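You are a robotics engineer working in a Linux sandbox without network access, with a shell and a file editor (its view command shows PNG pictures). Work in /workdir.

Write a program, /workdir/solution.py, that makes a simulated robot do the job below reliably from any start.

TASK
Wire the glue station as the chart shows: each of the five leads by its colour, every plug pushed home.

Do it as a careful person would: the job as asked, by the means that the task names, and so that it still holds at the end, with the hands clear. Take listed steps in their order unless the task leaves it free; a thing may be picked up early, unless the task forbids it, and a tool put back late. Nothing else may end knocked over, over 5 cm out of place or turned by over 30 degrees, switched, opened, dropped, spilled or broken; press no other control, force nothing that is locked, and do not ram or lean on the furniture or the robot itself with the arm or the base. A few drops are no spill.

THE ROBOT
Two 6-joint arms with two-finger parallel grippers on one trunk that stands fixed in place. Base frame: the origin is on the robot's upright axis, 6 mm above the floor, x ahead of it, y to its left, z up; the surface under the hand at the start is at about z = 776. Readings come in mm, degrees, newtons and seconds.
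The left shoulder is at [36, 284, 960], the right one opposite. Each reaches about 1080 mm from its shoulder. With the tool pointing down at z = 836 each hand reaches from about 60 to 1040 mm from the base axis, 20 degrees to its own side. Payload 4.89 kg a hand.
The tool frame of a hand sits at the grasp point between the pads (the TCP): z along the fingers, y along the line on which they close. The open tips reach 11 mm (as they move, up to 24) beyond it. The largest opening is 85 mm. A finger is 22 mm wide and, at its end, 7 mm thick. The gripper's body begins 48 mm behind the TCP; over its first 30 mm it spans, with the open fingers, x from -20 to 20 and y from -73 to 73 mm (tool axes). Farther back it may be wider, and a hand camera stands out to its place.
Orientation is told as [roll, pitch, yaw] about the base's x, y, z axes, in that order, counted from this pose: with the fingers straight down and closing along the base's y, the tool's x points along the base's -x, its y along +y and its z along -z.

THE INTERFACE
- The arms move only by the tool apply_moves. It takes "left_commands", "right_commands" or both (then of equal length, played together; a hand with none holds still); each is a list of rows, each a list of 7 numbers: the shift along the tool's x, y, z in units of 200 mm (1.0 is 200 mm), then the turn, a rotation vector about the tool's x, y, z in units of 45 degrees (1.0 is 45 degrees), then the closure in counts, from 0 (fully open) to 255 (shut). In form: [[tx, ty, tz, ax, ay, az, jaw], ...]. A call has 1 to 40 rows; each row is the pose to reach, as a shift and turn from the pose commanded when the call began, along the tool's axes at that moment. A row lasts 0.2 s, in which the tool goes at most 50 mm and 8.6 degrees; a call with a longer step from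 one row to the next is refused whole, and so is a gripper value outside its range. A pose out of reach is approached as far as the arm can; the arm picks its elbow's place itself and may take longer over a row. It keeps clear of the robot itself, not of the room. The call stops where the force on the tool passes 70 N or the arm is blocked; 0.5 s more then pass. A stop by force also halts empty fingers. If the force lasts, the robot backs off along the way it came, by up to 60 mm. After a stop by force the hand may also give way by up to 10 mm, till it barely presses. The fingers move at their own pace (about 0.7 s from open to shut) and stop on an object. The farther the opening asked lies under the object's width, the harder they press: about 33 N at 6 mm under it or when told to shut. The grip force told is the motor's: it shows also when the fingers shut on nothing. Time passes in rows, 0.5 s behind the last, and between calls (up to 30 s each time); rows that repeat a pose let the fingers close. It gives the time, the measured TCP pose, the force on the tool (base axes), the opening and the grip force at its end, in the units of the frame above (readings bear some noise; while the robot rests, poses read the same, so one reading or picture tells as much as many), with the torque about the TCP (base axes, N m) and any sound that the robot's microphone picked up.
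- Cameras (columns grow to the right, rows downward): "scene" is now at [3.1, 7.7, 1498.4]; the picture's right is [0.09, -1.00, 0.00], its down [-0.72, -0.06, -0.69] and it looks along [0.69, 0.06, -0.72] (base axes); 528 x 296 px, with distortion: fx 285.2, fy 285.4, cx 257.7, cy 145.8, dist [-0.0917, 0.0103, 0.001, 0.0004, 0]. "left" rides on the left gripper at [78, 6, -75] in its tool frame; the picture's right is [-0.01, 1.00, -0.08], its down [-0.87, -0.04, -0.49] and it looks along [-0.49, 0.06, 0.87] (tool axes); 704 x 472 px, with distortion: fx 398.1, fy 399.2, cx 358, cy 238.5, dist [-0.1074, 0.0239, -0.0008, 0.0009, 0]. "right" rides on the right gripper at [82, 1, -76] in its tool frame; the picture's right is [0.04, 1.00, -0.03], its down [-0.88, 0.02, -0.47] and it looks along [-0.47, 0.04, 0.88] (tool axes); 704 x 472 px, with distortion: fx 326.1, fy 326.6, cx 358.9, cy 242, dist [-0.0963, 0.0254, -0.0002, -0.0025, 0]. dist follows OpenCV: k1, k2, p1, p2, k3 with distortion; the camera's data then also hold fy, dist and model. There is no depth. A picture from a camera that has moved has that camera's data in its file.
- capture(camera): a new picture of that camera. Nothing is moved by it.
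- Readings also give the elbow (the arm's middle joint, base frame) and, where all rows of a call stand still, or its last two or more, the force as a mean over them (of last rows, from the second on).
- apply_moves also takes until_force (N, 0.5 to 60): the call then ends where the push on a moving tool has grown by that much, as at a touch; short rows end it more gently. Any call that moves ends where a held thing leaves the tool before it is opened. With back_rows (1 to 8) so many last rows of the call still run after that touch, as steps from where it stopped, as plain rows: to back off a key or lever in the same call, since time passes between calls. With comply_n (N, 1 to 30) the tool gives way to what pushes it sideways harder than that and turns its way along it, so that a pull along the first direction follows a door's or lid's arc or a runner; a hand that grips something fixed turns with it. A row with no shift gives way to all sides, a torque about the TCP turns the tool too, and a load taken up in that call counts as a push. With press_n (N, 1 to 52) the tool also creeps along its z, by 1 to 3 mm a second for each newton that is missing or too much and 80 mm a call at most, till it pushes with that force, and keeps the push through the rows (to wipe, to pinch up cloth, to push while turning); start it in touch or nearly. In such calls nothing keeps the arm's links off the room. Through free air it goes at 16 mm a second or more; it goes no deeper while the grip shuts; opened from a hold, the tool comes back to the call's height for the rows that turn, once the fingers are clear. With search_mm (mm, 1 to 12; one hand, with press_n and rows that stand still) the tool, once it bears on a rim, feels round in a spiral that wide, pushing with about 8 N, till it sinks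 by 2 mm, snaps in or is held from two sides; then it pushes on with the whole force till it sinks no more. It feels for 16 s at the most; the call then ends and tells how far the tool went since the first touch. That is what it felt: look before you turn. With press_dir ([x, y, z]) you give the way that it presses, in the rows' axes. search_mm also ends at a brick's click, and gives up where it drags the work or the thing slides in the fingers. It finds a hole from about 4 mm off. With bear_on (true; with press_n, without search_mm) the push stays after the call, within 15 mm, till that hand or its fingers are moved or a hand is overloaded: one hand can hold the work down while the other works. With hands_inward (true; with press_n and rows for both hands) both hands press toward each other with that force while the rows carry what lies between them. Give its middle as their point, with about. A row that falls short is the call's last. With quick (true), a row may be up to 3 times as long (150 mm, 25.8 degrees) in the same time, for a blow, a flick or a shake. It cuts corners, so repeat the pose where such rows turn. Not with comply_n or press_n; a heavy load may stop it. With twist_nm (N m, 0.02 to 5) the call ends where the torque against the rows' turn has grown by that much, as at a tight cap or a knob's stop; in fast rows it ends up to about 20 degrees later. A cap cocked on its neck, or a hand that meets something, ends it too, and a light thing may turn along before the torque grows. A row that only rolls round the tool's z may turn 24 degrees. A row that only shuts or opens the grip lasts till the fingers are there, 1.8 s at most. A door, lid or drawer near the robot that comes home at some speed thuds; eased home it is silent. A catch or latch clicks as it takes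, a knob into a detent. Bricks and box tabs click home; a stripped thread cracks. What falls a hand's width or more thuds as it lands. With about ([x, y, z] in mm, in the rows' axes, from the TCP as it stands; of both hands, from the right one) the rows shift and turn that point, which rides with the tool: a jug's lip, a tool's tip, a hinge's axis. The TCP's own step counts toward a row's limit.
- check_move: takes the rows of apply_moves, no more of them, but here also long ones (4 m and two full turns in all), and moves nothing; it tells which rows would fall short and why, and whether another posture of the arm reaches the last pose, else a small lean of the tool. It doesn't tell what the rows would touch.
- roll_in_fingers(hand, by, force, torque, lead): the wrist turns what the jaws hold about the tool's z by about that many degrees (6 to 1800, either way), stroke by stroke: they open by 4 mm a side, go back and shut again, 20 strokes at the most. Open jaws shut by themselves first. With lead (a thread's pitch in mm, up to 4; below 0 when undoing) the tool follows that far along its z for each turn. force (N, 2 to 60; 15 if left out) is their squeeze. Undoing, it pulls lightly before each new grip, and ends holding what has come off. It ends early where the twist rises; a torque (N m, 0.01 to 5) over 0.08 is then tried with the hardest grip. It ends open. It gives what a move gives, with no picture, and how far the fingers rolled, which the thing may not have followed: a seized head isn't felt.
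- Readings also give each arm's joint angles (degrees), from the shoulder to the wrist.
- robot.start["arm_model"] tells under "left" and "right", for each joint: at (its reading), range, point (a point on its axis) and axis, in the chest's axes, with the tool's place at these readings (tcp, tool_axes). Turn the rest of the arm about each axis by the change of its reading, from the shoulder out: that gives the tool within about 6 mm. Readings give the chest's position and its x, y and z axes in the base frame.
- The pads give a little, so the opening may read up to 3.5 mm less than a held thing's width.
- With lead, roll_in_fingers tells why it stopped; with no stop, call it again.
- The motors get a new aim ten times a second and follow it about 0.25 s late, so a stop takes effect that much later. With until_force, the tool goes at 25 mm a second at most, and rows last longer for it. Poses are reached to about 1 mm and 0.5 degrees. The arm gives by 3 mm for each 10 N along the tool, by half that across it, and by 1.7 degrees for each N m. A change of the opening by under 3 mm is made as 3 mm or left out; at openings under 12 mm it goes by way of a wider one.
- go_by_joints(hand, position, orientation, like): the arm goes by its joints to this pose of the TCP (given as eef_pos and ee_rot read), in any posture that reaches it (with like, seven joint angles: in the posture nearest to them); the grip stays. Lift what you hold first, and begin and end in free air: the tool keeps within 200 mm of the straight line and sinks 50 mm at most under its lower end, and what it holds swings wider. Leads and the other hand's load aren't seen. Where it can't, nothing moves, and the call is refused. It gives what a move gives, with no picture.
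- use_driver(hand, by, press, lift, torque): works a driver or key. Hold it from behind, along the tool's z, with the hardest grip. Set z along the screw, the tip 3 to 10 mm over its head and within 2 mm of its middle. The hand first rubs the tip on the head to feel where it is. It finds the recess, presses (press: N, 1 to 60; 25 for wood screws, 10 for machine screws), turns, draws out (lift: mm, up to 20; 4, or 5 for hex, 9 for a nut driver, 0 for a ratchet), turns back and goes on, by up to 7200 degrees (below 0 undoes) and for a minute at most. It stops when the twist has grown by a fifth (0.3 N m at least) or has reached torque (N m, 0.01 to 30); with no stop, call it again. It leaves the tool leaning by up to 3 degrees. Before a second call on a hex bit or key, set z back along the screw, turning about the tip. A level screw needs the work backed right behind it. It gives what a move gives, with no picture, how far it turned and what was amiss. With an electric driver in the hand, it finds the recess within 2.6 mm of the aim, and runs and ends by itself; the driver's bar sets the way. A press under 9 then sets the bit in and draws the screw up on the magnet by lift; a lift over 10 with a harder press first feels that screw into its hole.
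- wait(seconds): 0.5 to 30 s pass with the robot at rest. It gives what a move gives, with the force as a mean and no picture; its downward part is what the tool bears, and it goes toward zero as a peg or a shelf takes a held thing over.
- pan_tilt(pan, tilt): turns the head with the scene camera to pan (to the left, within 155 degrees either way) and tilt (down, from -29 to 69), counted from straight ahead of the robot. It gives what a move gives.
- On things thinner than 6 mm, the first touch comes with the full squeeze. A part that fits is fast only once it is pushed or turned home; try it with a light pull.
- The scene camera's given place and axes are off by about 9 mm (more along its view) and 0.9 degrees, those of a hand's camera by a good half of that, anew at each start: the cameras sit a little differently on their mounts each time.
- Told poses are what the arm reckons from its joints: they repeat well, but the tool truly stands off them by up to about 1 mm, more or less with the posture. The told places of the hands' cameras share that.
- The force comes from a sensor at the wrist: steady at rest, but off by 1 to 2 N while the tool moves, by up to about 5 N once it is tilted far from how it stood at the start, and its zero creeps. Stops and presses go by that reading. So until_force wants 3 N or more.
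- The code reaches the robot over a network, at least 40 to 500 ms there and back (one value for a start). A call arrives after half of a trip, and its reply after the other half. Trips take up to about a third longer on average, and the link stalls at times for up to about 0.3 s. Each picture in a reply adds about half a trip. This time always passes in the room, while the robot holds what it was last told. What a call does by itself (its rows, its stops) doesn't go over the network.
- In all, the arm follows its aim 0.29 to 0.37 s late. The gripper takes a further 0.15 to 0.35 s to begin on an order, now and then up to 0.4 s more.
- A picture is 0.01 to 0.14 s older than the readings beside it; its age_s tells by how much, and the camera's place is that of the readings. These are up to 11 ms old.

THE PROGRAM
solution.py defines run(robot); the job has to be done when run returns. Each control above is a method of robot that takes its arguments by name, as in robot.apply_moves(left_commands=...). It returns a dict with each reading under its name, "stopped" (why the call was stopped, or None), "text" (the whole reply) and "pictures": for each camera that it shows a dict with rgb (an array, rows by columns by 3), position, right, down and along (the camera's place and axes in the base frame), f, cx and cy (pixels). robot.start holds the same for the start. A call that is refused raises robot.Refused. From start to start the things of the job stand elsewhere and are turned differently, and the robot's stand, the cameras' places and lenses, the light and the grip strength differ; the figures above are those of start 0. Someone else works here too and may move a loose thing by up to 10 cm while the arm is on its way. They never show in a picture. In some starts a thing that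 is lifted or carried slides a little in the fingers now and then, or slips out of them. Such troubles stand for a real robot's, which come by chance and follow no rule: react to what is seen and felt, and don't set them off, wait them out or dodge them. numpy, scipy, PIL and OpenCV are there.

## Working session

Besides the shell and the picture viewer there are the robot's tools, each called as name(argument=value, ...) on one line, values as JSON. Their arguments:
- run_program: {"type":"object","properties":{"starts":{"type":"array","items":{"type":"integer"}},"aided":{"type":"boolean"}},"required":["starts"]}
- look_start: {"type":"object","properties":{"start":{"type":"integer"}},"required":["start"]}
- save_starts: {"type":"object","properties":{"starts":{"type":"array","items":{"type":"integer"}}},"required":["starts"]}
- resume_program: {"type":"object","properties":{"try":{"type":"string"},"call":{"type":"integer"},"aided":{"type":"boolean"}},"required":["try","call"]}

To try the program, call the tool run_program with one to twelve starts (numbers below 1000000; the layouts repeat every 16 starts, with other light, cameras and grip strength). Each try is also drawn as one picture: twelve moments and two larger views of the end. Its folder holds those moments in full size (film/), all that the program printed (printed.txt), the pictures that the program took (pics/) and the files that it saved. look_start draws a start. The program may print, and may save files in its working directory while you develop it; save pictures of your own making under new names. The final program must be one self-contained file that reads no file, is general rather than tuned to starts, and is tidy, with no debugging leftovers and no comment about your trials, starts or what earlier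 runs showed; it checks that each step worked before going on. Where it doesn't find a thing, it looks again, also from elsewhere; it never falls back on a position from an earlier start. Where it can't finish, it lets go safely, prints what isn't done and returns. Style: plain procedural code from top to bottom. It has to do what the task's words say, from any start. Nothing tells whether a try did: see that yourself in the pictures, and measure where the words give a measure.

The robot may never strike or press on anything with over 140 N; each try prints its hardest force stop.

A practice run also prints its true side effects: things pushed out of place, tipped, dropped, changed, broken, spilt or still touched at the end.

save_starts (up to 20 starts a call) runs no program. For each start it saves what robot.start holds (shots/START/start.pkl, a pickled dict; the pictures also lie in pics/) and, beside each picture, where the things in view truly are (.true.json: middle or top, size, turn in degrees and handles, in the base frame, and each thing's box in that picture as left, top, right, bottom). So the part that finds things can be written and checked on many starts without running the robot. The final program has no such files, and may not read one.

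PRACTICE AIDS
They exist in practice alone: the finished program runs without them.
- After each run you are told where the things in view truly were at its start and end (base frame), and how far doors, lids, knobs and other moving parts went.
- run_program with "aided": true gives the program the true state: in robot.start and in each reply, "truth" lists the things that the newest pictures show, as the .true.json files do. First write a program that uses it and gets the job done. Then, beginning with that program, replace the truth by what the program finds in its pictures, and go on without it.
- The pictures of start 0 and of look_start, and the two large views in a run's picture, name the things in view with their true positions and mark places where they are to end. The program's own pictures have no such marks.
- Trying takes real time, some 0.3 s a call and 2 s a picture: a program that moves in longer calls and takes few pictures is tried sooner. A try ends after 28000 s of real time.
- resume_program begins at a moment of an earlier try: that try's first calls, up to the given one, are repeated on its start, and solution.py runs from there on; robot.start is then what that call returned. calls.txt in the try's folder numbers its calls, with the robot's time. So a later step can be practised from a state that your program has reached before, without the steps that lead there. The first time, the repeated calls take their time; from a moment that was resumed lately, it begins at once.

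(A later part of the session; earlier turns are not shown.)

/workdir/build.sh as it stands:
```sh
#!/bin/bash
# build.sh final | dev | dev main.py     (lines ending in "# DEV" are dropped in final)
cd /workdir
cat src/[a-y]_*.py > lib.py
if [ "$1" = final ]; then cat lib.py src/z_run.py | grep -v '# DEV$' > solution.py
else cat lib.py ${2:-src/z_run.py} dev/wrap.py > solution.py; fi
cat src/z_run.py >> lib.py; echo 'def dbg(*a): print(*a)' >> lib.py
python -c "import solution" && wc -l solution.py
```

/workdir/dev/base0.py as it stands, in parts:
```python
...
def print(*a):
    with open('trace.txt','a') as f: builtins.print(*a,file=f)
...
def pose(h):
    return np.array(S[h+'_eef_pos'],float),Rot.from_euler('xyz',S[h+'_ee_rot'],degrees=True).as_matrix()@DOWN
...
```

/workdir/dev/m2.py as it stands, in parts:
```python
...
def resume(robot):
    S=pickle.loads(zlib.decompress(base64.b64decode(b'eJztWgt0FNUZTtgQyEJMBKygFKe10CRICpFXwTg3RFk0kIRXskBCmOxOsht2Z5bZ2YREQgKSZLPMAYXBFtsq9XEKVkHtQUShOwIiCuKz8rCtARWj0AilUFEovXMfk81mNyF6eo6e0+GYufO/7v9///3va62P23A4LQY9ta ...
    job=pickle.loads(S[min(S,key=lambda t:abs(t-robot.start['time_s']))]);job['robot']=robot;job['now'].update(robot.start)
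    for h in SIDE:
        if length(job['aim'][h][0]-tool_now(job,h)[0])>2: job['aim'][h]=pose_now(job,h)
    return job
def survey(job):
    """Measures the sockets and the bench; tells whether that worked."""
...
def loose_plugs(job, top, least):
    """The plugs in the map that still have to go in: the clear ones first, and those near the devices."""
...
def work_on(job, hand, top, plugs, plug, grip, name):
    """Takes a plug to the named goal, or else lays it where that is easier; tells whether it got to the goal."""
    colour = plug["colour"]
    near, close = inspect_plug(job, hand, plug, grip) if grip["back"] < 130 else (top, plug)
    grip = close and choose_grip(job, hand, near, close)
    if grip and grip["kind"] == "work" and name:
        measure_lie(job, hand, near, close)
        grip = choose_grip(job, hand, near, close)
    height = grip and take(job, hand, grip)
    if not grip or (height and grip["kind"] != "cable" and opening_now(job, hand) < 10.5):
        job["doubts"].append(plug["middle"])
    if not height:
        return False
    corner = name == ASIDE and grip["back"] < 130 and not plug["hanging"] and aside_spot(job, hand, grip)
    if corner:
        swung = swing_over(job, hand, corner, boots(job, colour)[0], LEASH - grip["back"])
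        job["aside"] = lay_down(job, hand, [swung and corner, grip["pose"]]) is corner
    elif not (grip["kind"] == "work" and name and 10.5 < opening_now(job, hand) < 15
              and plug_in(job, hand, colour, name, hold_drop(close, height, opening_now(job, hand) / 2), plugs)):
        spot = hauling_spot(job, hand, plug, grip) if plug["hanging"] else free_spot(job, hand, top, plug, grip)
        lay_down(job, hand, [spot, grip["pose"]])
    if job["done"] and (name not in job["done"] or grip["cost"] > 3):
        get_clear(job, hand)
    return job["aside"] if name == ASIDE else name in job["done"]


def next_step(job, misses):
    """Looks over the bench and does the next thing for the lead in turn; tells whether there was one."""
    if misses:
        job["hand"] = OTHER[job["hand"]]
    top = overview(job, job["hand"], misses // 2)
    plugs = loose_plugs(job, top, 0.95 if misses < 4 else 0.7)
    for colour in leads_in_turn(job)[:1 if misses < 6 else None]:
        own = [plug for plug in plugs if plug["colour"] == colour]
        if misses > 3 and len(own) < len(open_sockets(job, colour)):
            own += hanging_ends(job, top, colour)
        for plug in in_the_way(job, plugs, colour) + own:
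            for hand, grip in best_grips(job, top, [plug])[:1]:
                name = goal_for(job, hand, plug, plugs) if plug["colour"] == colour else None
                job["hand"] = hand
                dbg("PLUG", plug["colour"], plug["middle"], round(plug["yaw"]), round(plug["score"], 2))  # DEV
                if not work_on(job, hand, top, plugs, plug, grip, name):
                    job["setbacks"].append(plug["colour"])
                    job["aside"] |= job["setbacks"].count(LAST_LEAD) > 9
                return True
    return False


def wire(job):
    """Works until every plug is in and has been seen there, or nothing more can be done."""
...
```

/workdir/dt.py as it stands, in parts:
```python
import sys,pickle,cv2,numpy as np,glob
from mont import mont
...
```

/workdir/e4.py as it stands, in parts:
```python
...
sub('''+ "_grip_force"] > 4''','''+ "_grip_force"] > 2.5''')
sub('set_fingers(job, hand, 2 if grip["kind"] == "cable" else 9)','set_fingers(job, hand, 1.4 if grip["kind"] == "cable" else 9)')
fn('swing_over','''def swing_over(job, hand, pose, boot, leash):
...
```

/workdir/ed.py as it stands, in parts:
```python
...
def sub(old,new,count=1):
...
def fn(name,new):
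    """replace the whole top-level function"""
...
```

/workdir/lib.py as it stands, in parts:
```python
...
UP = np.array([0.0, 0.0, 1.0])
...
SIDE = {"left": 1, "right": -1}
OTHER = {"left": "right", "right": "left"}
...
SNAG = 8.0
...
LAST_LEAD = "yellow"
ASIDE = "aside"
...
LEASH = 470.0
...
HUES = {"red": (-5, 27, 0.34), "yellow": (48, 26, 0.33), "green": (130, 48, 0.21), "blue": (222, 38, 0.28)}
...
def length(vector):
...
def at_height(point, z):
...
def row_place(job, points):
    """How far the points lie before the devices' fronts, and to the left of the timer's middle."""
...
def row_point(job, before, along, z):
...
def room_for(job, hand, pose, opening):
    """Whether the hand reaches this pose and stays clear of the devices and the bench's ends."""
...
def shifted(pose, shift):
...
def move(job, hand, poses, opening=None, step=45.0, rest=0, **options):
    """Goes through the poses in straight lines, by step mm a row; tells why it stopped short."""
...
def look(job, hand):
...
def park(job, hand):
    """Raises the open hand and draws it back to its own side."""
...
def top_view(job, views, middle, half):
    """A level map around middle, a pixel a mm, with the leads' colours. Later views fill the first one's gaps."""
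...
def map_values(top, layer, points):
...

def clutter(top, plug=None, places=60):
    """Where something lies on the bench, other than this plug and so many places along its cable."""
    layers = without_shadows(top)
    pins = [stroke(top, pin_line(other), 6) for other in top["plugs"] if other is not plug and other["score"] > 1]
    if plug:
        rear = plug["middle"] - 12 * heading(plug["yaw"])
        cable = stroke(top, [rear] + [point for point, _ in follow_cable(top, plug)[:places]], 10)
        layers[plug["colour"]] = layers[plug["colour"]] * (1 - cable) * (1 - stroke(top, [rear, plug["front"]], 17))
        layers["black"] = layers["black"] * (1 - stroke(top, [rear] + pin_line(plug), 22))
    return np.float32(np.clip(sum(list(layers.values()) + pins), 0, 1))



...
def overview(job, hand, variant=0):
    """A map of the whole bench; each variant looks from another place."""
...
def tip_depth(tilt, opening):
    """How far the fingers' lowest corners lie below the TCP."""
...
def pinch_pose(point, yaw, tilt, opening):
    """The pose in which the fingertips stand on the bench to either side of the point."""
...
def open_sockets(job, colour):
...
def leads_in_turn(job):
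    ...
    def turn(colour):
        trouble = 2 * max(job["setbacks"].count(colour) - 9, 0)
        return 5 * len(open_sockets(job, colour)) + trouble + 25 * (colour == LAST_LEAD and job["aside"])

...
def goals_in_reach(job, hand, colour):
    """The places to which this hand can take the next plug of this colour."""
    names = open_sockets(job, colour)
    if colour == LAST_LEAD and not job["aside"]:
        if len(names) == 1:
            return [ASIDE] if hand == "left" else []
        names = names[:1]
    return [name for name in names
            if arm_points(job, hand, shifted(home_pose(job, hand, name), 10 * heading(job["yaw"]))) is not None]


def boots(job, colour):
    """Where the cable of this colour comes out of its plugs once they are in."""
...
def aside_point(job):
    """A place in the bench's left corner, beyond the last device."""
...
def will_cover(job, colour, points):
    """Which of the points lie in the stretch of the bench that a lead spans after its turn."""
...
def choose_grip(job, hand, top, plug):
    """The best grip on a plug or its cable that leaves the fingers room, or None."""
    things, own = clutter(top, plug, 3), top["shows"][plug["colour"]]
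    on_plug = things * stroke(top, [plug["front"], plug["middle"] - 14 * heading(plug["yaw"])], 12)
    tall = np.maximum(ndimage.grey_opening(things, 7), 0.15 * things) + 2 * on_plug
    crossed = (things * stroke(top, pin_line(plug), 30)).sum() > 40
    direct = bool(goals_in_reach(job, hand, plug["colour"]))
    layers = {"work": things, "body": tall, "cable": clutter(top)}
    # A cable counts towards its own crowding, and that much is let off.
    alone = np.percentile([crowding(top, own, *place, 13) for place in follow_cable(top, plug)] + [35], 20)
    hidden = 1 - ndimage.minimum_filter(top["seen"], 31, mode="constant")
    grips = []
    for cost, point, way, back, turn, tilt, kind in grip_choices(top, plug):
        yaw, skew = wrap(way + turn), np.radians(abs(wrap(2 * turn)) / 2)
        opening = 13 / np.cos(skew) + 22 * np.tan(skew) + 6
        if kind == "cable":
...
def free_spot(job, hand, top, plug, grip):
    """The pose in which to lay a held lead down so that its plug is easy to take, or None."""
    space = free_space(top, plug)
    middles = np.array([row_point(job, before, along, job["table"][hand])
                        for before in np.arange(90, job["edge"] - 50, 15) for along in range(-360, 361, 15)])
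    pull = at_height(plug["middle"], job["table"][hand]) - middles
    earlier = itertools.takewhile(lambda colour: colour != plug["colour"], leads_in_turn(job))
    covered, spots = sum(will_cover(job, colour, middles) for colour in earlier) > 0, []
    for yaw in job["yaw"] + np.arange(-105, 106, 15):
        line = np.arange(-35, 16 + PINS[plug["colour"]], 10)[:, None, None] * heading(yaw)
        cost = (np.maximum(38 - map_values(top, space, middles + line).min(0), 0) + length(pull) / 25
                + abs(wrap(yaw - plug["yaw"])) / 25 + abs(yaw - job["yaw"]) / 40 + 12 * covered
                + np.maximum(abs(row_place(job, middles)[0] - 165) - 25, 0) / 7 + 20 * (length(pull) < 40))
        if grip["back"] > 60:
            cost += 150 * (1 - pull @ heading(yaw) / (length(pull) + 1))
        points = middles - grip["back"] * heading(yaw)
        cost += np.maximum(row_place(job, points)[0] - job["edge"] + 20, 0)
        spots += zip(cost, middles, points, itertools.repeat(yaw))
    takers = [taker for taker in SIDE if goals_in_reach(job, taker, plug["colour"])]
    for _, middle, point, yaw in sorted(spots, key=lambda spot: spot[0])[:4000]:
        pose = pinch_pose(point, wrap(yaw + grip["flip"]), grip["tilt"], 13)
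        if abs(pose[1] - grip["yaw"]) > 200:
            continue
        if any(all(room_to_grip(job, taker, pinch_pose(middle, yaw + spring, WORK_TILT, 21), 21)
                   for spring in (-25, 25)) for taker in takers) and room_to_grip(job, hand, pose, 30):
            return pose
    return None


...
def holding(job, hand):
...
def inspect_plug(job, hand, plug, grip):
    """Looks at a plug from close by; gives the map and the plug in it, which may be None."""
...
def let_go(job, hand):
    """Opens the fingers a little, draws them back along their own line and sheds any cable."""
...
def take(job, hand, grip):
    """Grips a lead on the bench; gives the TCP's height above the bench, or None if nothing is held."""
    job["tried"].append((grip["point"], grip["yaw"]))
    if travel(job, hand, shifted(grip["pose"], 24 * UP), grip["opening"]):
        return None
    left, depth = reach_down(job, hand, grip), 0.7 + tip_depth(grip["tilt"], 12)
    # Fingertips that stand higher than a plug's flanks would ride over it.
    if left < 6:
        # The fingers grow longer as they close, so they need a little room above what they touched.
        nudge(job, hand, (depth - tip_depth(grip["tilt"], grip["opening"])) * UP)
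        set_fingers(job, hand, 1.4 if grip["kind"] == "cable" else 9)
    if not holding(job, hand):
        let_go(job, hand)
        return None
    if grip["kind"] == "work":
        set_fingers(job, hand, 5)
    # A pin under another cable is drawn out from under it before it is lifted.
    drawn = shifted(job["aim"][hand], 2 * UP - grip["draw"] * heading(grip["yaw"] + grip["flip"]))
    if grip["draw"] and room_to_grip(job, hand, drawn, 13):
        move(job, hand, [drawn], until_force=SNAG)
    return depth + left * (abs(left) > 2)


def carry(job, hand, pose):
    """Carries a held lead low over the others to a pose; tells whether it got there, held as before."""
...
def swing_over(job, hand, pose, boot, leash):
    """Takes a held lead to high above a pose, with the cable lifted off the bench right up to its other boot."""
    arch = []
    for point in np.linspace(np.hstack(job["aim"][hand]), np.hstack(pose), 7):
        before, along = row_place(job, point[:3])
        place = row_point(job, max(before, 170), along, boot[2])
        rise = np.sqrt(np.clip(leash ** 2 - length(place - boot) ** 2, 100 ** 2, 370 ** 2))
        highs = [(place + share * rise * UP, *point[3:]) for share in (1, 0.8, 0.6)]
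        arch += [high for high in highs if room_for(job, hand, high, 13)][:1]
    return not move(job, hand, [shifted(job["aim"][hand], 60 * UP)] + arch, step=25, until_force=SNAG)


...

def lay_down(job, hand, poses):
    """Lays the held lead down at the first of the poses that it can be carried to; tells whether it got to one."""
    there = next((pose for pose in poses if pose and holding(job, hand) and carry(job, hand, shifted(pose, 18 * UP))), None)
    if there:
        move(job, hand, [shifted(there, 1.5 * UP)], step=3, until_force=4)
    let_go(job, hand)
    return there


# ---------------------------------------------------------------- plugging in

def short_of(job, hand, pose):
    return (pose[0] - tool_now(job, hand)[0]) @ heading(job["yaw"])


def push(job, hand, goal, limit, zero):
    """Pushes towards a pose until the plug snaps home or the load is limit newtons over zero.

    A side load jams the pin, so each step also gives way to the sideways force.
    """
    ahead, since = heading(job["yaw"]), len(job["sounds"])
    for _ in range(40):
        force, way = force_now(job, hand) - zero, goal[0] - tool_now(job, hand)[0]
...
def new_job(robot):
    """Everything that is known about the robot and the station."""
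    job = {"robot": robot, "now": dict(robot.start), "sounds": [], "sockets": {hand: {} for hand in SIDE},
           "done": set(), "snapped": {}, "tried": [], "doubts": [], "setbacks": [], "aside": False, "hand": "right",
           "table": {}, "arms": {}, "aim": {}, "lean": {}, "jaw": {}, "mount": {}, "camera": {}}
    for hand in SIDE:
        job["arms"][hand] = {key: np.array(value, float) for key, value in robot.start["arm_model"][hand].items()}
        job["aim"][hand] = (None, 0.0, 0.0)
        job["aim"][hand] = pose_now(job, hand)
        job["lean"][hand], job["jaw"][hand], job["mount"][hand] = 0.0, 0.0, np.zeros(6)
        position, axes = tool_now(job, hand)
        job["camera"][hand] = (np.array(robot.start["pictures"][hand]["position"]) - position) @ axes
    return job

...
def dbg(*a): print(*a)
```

View /workdir/v/a.png

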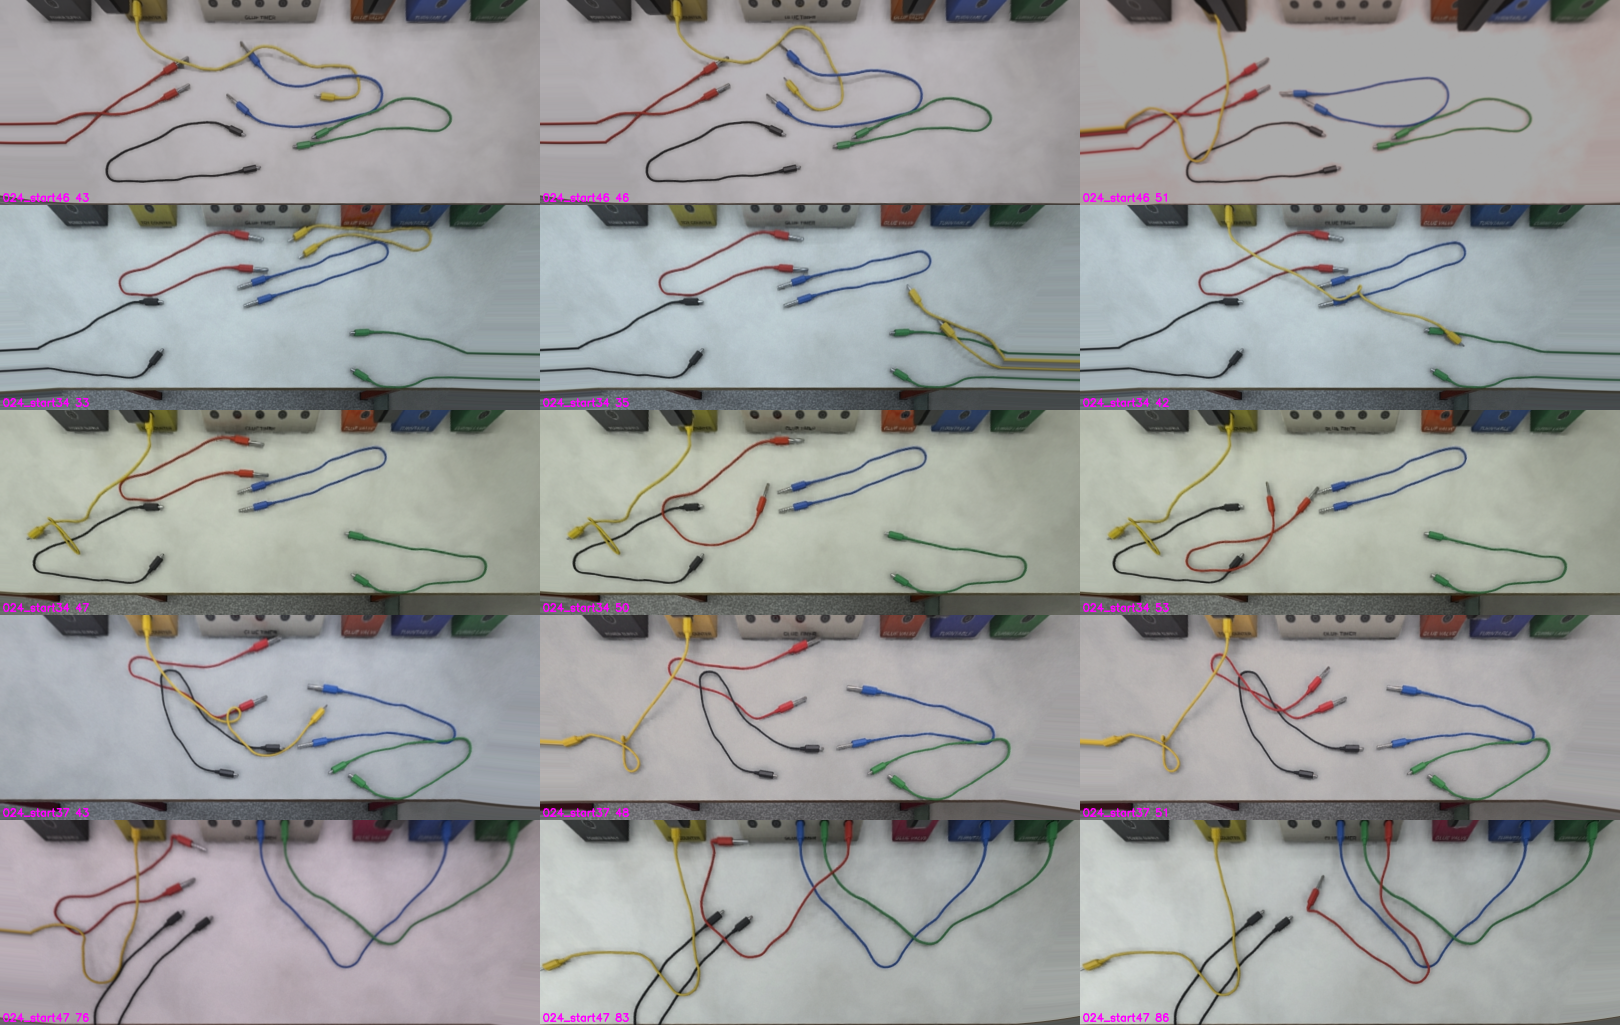

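```bash
cd /workdir && cp -r src /tmp/src_024 && cat runs/024*/trace.txt | grep nudge | grep -oE " op [0-4]\.[0-9] g[0-9]+" | sort | uniq -c | awk '{printf "%s:%s/%s ", $1,$3,$4}'; cat > e5.py <<'E'
from ed import *
sub('"aside": False, "hand"','"aside": "due", "hand"')
sub('25 * (colour == LAST_LEAD and job["aside"])','25 * (colour == LAST_LEAD and job["aside"] == "done")')
sub('if colour == LAST_LEAD and not job["aside"]:','if colour == LAST_LEAD and job["aside"] == "due":',2)
sub('''def clutter(top, plug=None, places=60):''','''def leads_gone(job, top, view):
    """The colours of the leads that no longer lie where the map has them."""
    rows, columns = np.array(top["seen"].shape) // 2
    now = top_view(job, [view], top["points"][rows, columns], (columns, rows))
    both = (ndimage.minimum_filter(now["seen"], 25) > 0) & (row_place(job, top["points"])[0] > 15)
    stays = {colour: ndimage.maximum_filter(now["shows"][colour], 25)[both & (top["shows"][colour] > 0.5)] > 0.3
             for colour in HUES}
    dbg("STAYS", {colour: (stay.size, int(stay.sum())) for colour, stay in stays.items()})  # DEV
    return {colour for colour, stay in stays.items() if stay.size > 900 and stay.mean() < 0.45}


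def clutter(top, plug=None, places=60):''')
fn('lay_down','''def lay_down(job, hand, poses):
    """Lays the held lead down at the first of the poses that it can be carried to, and gives that pose."""
    there = next((pose for pose in filter(None, poses)
                  if holding(job, hand) and carry(job, hand, shifted(pose, 18 * UP))), None)
    position, yaw, tilt = job["aim"][hand]
    low = (at_height(position, job["table"][hand] + tip_depth(tilt, 13) + 1.5), yaw, tilt)
    if holding(job, hand) and (there or room_for(job, hand, low, 22)):
        move(job, hand, [low], step=3, until_force=4)
    let_go(job, hand)
    return there


def lay_aside(job, hand, top, grip, corner):
    """Swings the free end of the last lead over to the corner, unless another lead hangs on it."""
    boot, leash = boots(job, LAST_LEAD)[0], LEASH - grip["back"]
    early = 0.8 * np.hstack(grip["pose"]) + 0.2 * np.hstack(corner)
    free = swing_over(job, hand, (early[:3], *early[3:]), boot, leash)
    if leads_gone(job, top, look(job, OTHER[hand])) - {LAST_LEAD}:
        job["aside"], free = "off", False
    if lay_down(job, hand, [free and swing_over(job, hand, corner, boot, leash) and corner, grip["pose"]]) is corner:
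        job["aside"] = "done"
''')
sub('''    return not move(job, hand, [shifted(job["aim"][hand], 60 * UP)] + arch, step=25, until_force=SNAG)''',
'''    off = shifted(job["aim"][hand], max(boot[2] + 50 - job["aim"][hand][0][2], 0) * UP)
    return not move(job, hand, [off] + arch, step=25, until_force=SNAG)''')
sub('''        swung = swing_over(job, hand, corner, boots(job, colour)[0], LEASH - grip["back"])
        job["aside"] = lay_down(job, hand, [swung and corner, grip["pose"]]) is corner
''','''        lay_aside(job, hand, top, grip, corner)
''')
sub('return job["aside"] if name == ASIDE else','return job["aside"] == "done" if name == ASIDE else')
sub('''                    job["aside"] |= job["setbacks"].count(LAST_LEAD) > 9
''','')
sub('''def next_step(job, misses):''','''def review_waiting(job, plugs):
    """The last lead does not wait if it will not go to the corner, or if another lead draws it out of there."""
    strayed = any(plug["colour"] == LAST_LEAD and plug["score"] > 1.1
                  and length(plug["middle"] - aside_point(job)) > 180 for plug in plugs)
    if (job["aside"] == "done" and strayed) or (job["aside"] == "due" and job["setbacks"].count(LAST_LEAD) > 9):
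        job["aside"] = "off"


def next_step(job, misses):''')
sub('''0.95 if misses < 4 else 0.7)
''','''0.95 if misses < 4 else 0.7)
    review_waiting(job, plugs)
''')
sub('''    covered, spots = sum(will_cover(job, colour, middles) for colour in earlier) > 0, []
''','''    covered, spots = sum(will_cover(job, colour, middles) for colour in earlier) > 0, []
    # A plug that is carried across another cable may hook its own cable round that one.
    crossed = map_values(top, clutter(top, plug), np.linspace(middles, middles + pull, 150)).mean(0) * length(pull)
''')
sub('/ 40 + 12 * covered','/ 40 + 12 * covered + 0.6 * crossed')
E
python e5.py; cat > dev/b.py <<'E'
def run(robot):
    job=resume(robot); job["aside"]="due"
    wire(job)
E
python mkres.py dev/b.py 024_start39:42 && bash build.sh dev dev/m2.py
```

```text
1:0.0/g17 1:0.7/g91 1:0.8/g48 1:1.7/g22 1:2.3/g21 4:2.3/g22 1:2.3/g62 1:2.4/g48 1:2.9/g21 6:2.9/g22 1:2.9/g57 3:3.2/g21 7:3.2/g22 2:3.2/g24 1:3.2/g57 1:3.5/g22 1:3.5/g53 1:3.5/g7 1:4.5/g53 1:4.5/g54 2:4.8/g53 2:4.8/g54 024_start39:42 call 118 215.6
1558 solution.py
```

```bash
cd /workdir && python - <<'E'
from ed import *
sub('1.4 if grip["kind"] == "cable" else 9','2 if grip["kind"] == "cable" else 9')
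E
python mkres.py dev/b.py 024_start39:42 && bash build.sh dev dev/m2.py
```

```text
024_start39:42 call 118 215.6
1558 solution.py
```

resume_program(try="024_start39", call=118, aided=true)

```text
start 39: the program ran to its end; ended at 1582 s after 548 calls; force stops 0; side effects: none; picture: runs/025_start39/film.png
truly, at the start (base frame, mm): black lead middle [687.0, 181.0, 704.0]; black plug middle [578.0, 98.0, 707.0], turned 169.0 degrees; black plug middle [597.0, 61.0, 706.0], turned -149.0 degrees; yellow lead middle [714.0, -370.0, 705.0]; yellow plug middle [773.0, -232.0, 707.0], turned -118.0 degrees; yellow plug middle [807.0, -250.0, 707.0], turned -122.0 degrees; red lead middle [655.0, 92.0, 704.0]; red plug middle [733.0, -46.0, 706.0], turned -140.0 degrees; red plug middle [764.0, -23.0, 706.0], turned -147.0 degrees; blue lead middle [711.0, -219.0, 703.0]; blue plug middle [624.0, -85.0, 706.0], turned -149.0 degrees; blue plug middle [659.0, -68.0, 706.0], turned -152.0 degrees; green lead middle [626.0, -400.0, 704.0]; green plug middle [549.0, -273.0, 706.0], turned 80.0 degrees; green plug middle [584.0, -258.0, 706.0], turned 15.0 degrees
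truly, at the end (base frame, mm): black lead middle [724.0, 75.0, 728.0]; black plug middle [833.0, 261.0, 737.0], turned -91.0 degrees; black plug middle [827.0, -48.0, 738.0], turned -92.0 degrees; yellow lead middle [759.0, -20.0, 726.0]; yellow plug middle [833.0, 117.0, 737.0], turned 86.0 degrees; yellow plug middle [830.0, -8.0, 737.0], turned 88.0 degrees; red lead middle [713.0, -167.0, 727.0]; red plug middle [836.0, -169.0, 737.0], turned -127.0 degrees; red plug middle [833.0, -285.0, 737.0], turned -88.0 degrees; blue lead middle [781.0, -205.0, 712.0]; blue plug middle [831.0, -395.0, 737.0], turned 89.0 degrees; blue plug middle [837.0, -89.0, 737.0], turned 89.0 degrees; green lead middle [780.0, -301.0, 712.0]; green plug middle [826.0, -129.0, 737.0], turned -90.0 degrees; green plug middle [818.0, -504.0, 737.0], turned -91.0 degrees; wiring chart middle [1067.0, 30.0, 868.0], turned -95.0 degrees
```

```bash
cd /workdir && python summ.py 025; grep STAYS runs/025*/trace.txt; python ov.py 3 0.5 025_start39 all
```

```text
025_start39 1582/2666 1l.yel bd|5l.yel b|8l.yel p16/0 w COUN|14r.blu p4/0 w turn|+|28r.gre bd|31r.gre p15/0 w B curi|38r.gre b|41r.gre p4/0 w LAMP|48l.red !take:left p#252 wd !carry:snag#253 x0 VALV-FAIL !carry:snag#254|53l.red c40(3.5)|+|63l.red rake5:4 c136-MISS|66l.red c160(3.5) !get_clear:snag#359|69r.red p10/0 wd glue|76r.bla rake7:10 w-MISS|+|88r.bla w|+vvvvvvvvvv 
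STAYS {'red': (1998, 1998), 'yellow': (3054, 227), 'green': (2684, 1021), 'blue': (2563, 476)}
```

View /workdir/v/a.png

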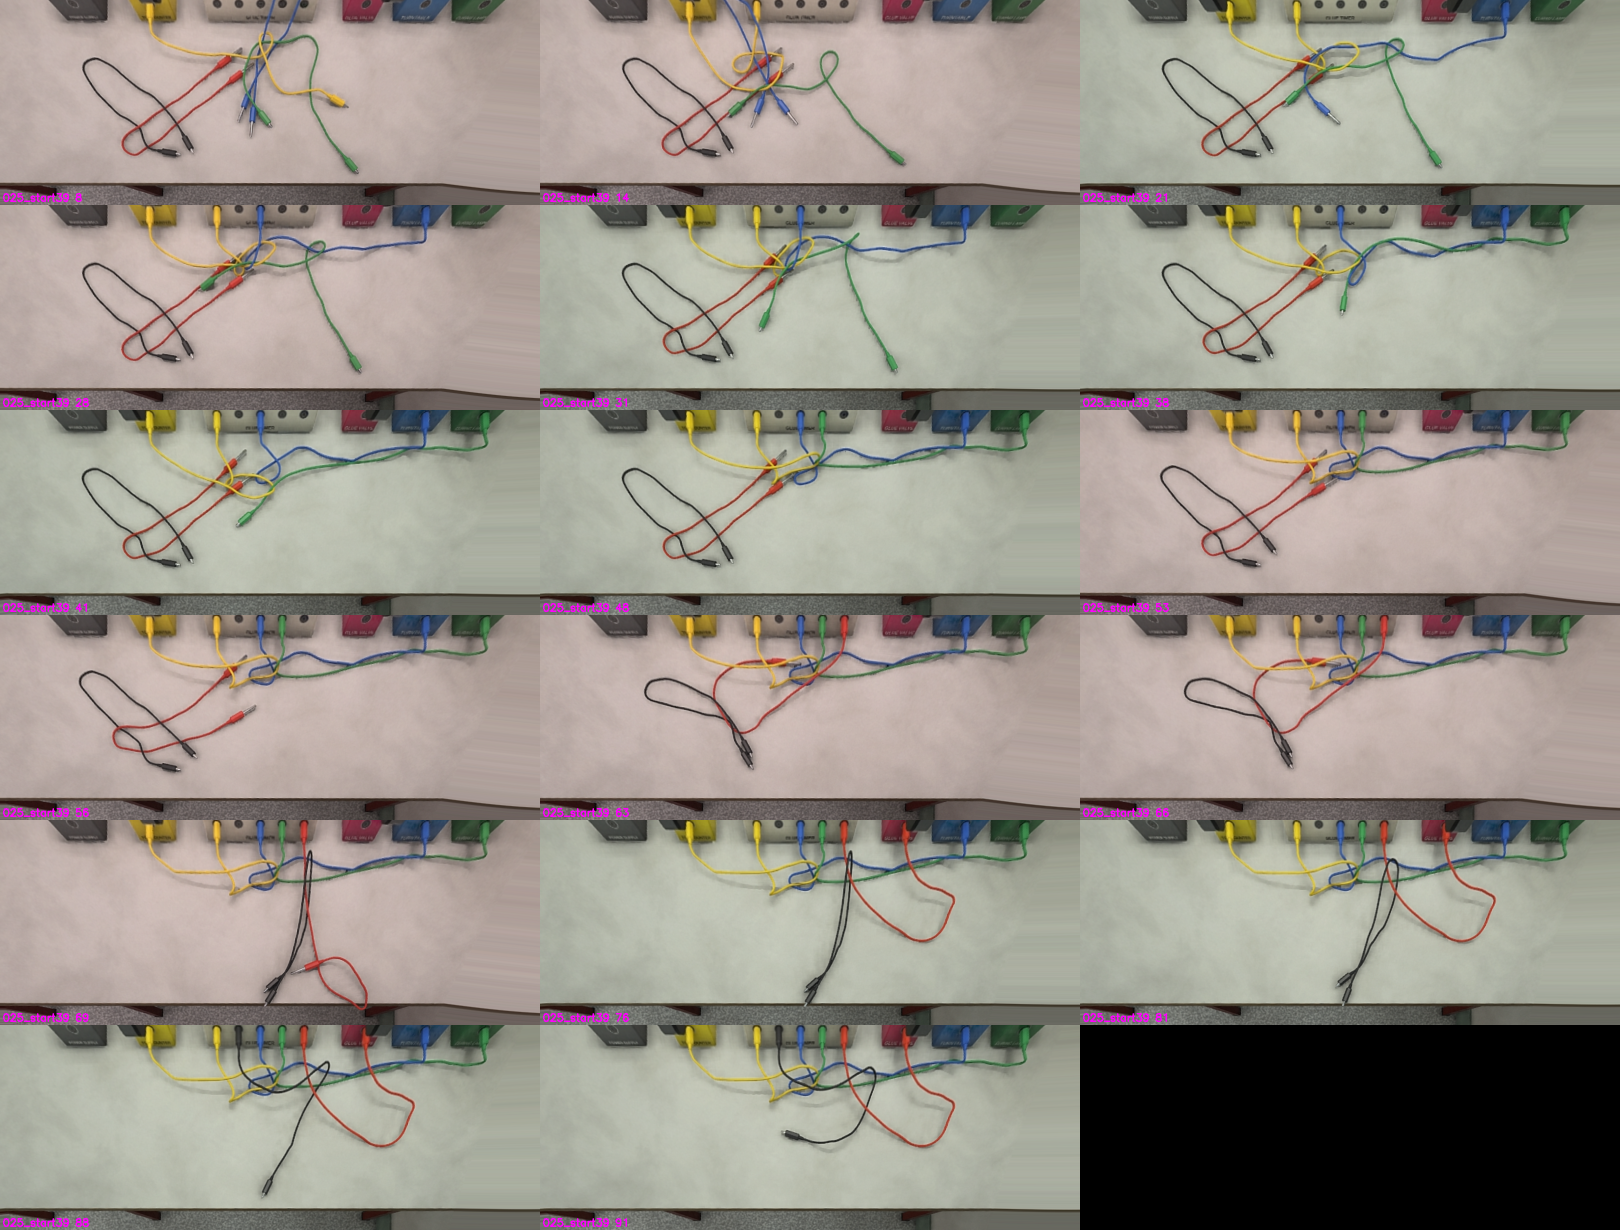

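```bash
cd /workdir && awk '/pic 67 /,/pic 68 /' runs/025_start39/trace.txt | cut -c1-175; python gv.py 025_start39 49 64 67
```

```text
  #349 pic 67 left inspect_plug
inspect_plug (left) -> ({..}, {colour:red, middle:[787.4 -48.2 706.7], yaw:-97.64, score:1.36, pitch:0.00, raised:0.00, hanging:False})
choose_grip (left) -> {cost:37.24, kind:cable, point:[735.2  85.5 700.4], yaw:-12.64, tilt:0, opening:19.00, back:160, flip:0, draw:0.00}
  #350 t=1091/1957 travel left n=9 [734.8, 86.1, 748.6] [0.2, -0.1, -12.6] F [0.3, -1.7, 0.7] op 18.8 g0  
  #351 t=1094/1960 reach_down left n=12 [735.7, 85.8, 724.7] [0.1, -0.1, -12.6] F [0.9, -0.8, 1.0] op 18.8 g0  stopped in row 12 (left hand): the force on the tool changed by 
reach_down (left) -> -0.06
  #352 t=1095/1961 nudge left n=1 [735.6, 85.8, 725.8] [0.2, -0.1, -12.6] F [0.6, -0.8, 0.8] op 18.8 g0  
  #353 t=1096/1963 nudge left n=3 [735.5, 85.8, 725.6] [0.2, -0.1, -12.6] F [1.1, -0.8, 0.4] op 3.5 g4  
take (left) -> 25.20
  #354 t=1118/2040 carry left n=24 [545.2, -241.3, 744.2] [0.0, 0.6, 44.0] F [0.2, -0.4, 0.3] op 3.5 g4  
  #355 t=1120/2047 lay_down left n=6 [544.7, -241.3, 727.5] [0.0, 0.6, 44.0] F [0.7, -0.3, 0.2] op 3.5 g4  
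  #356 t=1121/2053 nudge left n=3 [544.7, -241.4, 727.5] [0.3, 0.2, 44.0] F [0.9, -0.2, 0.6] op 20.9 g0  
  #357 t=1125/2068 nudge left n=4 [544.9, -241.0, 792.3] [-0.3, 0.2, 44.0] F [0.8, -0.2, -0.7] op 20.9 g0  
  #358 t=1127/2073 nudge left n=3 [545.0, -241.0, 792.1] [-0.3, 0.2, 43.9] F [0.9, -0.4, -0.7] op 84.4 g0  
lay_down (left, (([ 545.2 -241.7  724.9], 43.96, 0), ([735.2  85.5 724.8], -12.64, 0))) -> ([ 545.2 -241.7  724.9], 43.96, 0)
  #359 t=1134/2091 get_clear left n=6 [548.5, -240.7, 933.6] [-0.3, -0.2, 43.5] F [5.5, -0.9, -3.2] op 84.1 g0  stopped in row 5 (left hand): the force on the tool changed by 
  #360 t=1143/2106 get_clear left n=6 [541.6, -161.9, 792.9] [0.5, 0.6, 44.1] F [0.3, -1.5, 0.0] op 84.7 g0  
  #361 t=1153/2111 get_clear left n=6 [543.9, -241.6, 1018.9] [0.6, 0.6, 44.1] F [0.8, -1.1, 0.2] op 84.7 g0  
get_clear (left) -> None
work_on (left, ({colour:black, middle:[594.4  21.5 706.7], yaw:-149.61, score:1.17, pitch:0.00, raised:0.00, hanging:False}, {colour:red, middle:[788.  -46.6 706.7], yaw:-82.8
  #362 t=1156/2112 travel left n=10 [518.9, 47.7, 1076.3] [-0.2, -4.9, -0.5] F [1.0, -0.8, 0.1] op 84.7 g0  
  #363 pic 68 left overview
```

View /workdir/v/a.png

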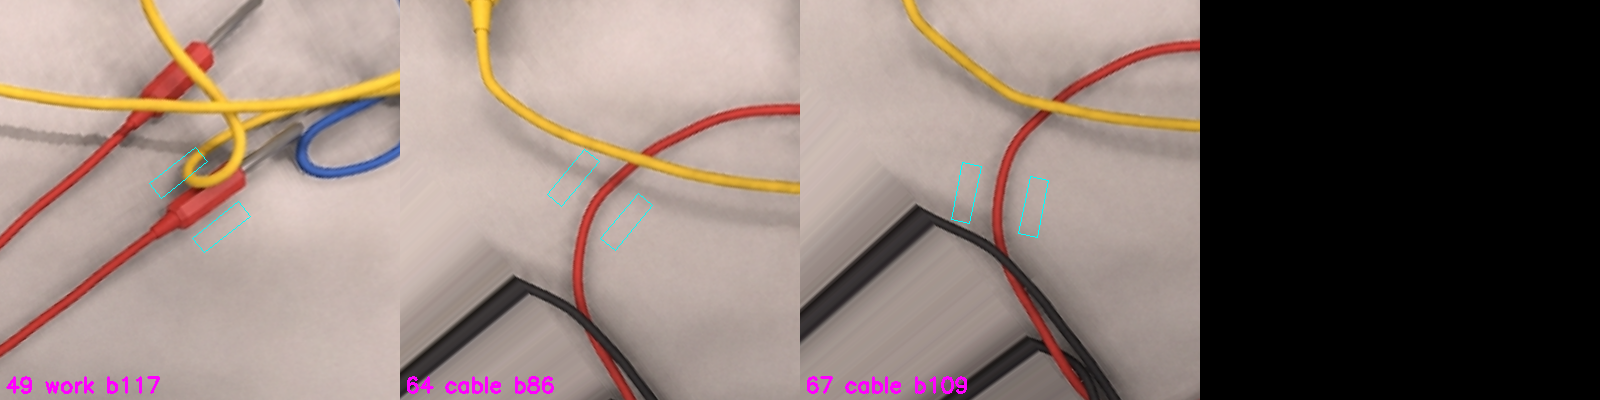

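```bash
cd /workdir && python - <<'E'
from ed import *
sub('layers = {"work": things, "body": tall,','layers = {"work": things + 2 * on_plug, "body": tall,')
fn('run','''def report(job):
    for colour in WIRING:
        for name in WIRING[colour]:
            if name not in job["done"]:
                print(f"Not done: the {colour} lead is not plugged into {name}.")
            elif not job["snapped"][name]:
                print(f"Not done: the {colour} plug in {name} did not snap home.")


def run(robot):
    job = new_job(robot)
    try:
        if survey(job):
            wire(job)
        else:
            print("The sockets and the bench could not be measured.")
    except robot.Refused as refusal:
        print("The robot refused a move:", refusal)
    for hand in SIDE:
        if holding(job, hand):
            lay_down(job, hand, [])
        park(job, hand)
    report(job)
''')
E
cat > dev/b.py <<'E'
def run(robot):
    global WIRING
    job=resume(robot); job["aside"]="due"
    WIRING={"green":WIRING["green"],**WIRING}
    top=overview(job,"right")
    plug=max((p for p in loose_plugs(job,top,1) if p["colour"]=="green"),key=lambda p:row_place(job,p["middle"])[0])
    hand="right"; grip=choose_grip(job,hand,top,plug)
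    near,close=inspect_plug(job,hand,plug,grip); grip=choose_grip(job,hand,near,close)
    take(job,hand,grip)
    al=row_place(job,plug["middle"])[1]
    p=pinch_pose(row_point(job,job["edge"]+110,al-60,job["table"][hand]),job["yaw"]+130,30,13)
    dbg("room",room_for(job,hand,p,13))
    carry(job,hand,p); let_go(job,hand)
    misses=0
    for _ in range(14):
        misses = 0 if next_step(job, misses) else misses + 1
        if not open_sockets(job,"green"): break
    overview(job,"right")
E
python mkres.py dev/b.py 024_start32:33 && bash build.sh dev dev/m2.py
```

```text
024_start32:33 call 76 127.5
1584 solution.py
```

resume_program(try="024_start32", call=76, aided=true)

```text
start 32: the program ran to its end; ended at 613 s after 166 calls; force stops 0; side effects: station green lead a on the floor; station green lead b on the floor; picture: runs/026_start32/film.png
truly, at the start (base frame, mm): black lead middle [600.0, 359.0, 779.0]; black plug middle [629.0, 215.0, 782.0], turned -17.0 degrees; black plug middle [692.0, 215.0, 782.0], turned 124.0 degrees; yellow lead middle [779.0, -284.0, 779.0]; yellow plug middle [750.0, -138.0, 782.0], turned 44.0 degrees; yellow plug middle [787.0, -118.0, 782.0], turned 26.0 degrees; red lead middle [604.0, 164.0, 779.0]; red plug middle [638.0, -10.0, 782.0], turned 3.0 degrees; red plug middle [700.0, 27.0, 782.0], turned -13.0 degrees; blue lead middle [613.0, -286.0, 779.0]; blue plug middle [613.0, -106.0, 782.0], turned -165.0 degrees; blue plug middle [644.0, -133.0, 782.0], turned -63.0 degrees; green lead middle [522.0, -126.0, 779.0]; green plug middle [497.0, 34.0, 782.0], turned 123.0 degrees; green plug middle [535.0, 31.0, 782.0], turned -17.0 degrees
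truly, at the end (base frame, mm): black lead middle [597.0, 356.0, 779.0]; black plug middle [628.0, 206.0, 782.0], turned -114.0 degrees; black plug middle [692.0, 215.0, 782.0], turned 128.0 degrees; yellow lead middle [663.0, 307.0, 794.0]; yellow plug middle [598.0, 532.0, 783.0], turned -44.0 degrees; yellow plug middle [826.0, 221.0, 816.0], turned -81.0 degrees; red lead middle [603.0, 165.0, 779.0]; red plug middle [638.0, -9.0, 782.0], turned -144.0 degrees; red plug middle [715.0, 31.0, 782.0], turned -136.0 degrees; blue lead middle [613.0, -286.0, 779.0]; blue plug middle [613.0, -106.0, 782.0], turned -169.0 degrees; blue plug middle [644.0, -133.0, 782.0], turned -140.0 degrees; green lead middle [383.0, -100.0, -3.0]; green plug middle [360.0, 73.0, 0.0], turned -17.0 degrees
truly, parts that move: bench cleaner bottle trigger turns from 0 (shut) to 20 (open) degrees: -0 at the start, -0 to -0 on the way, -0 at the end
```

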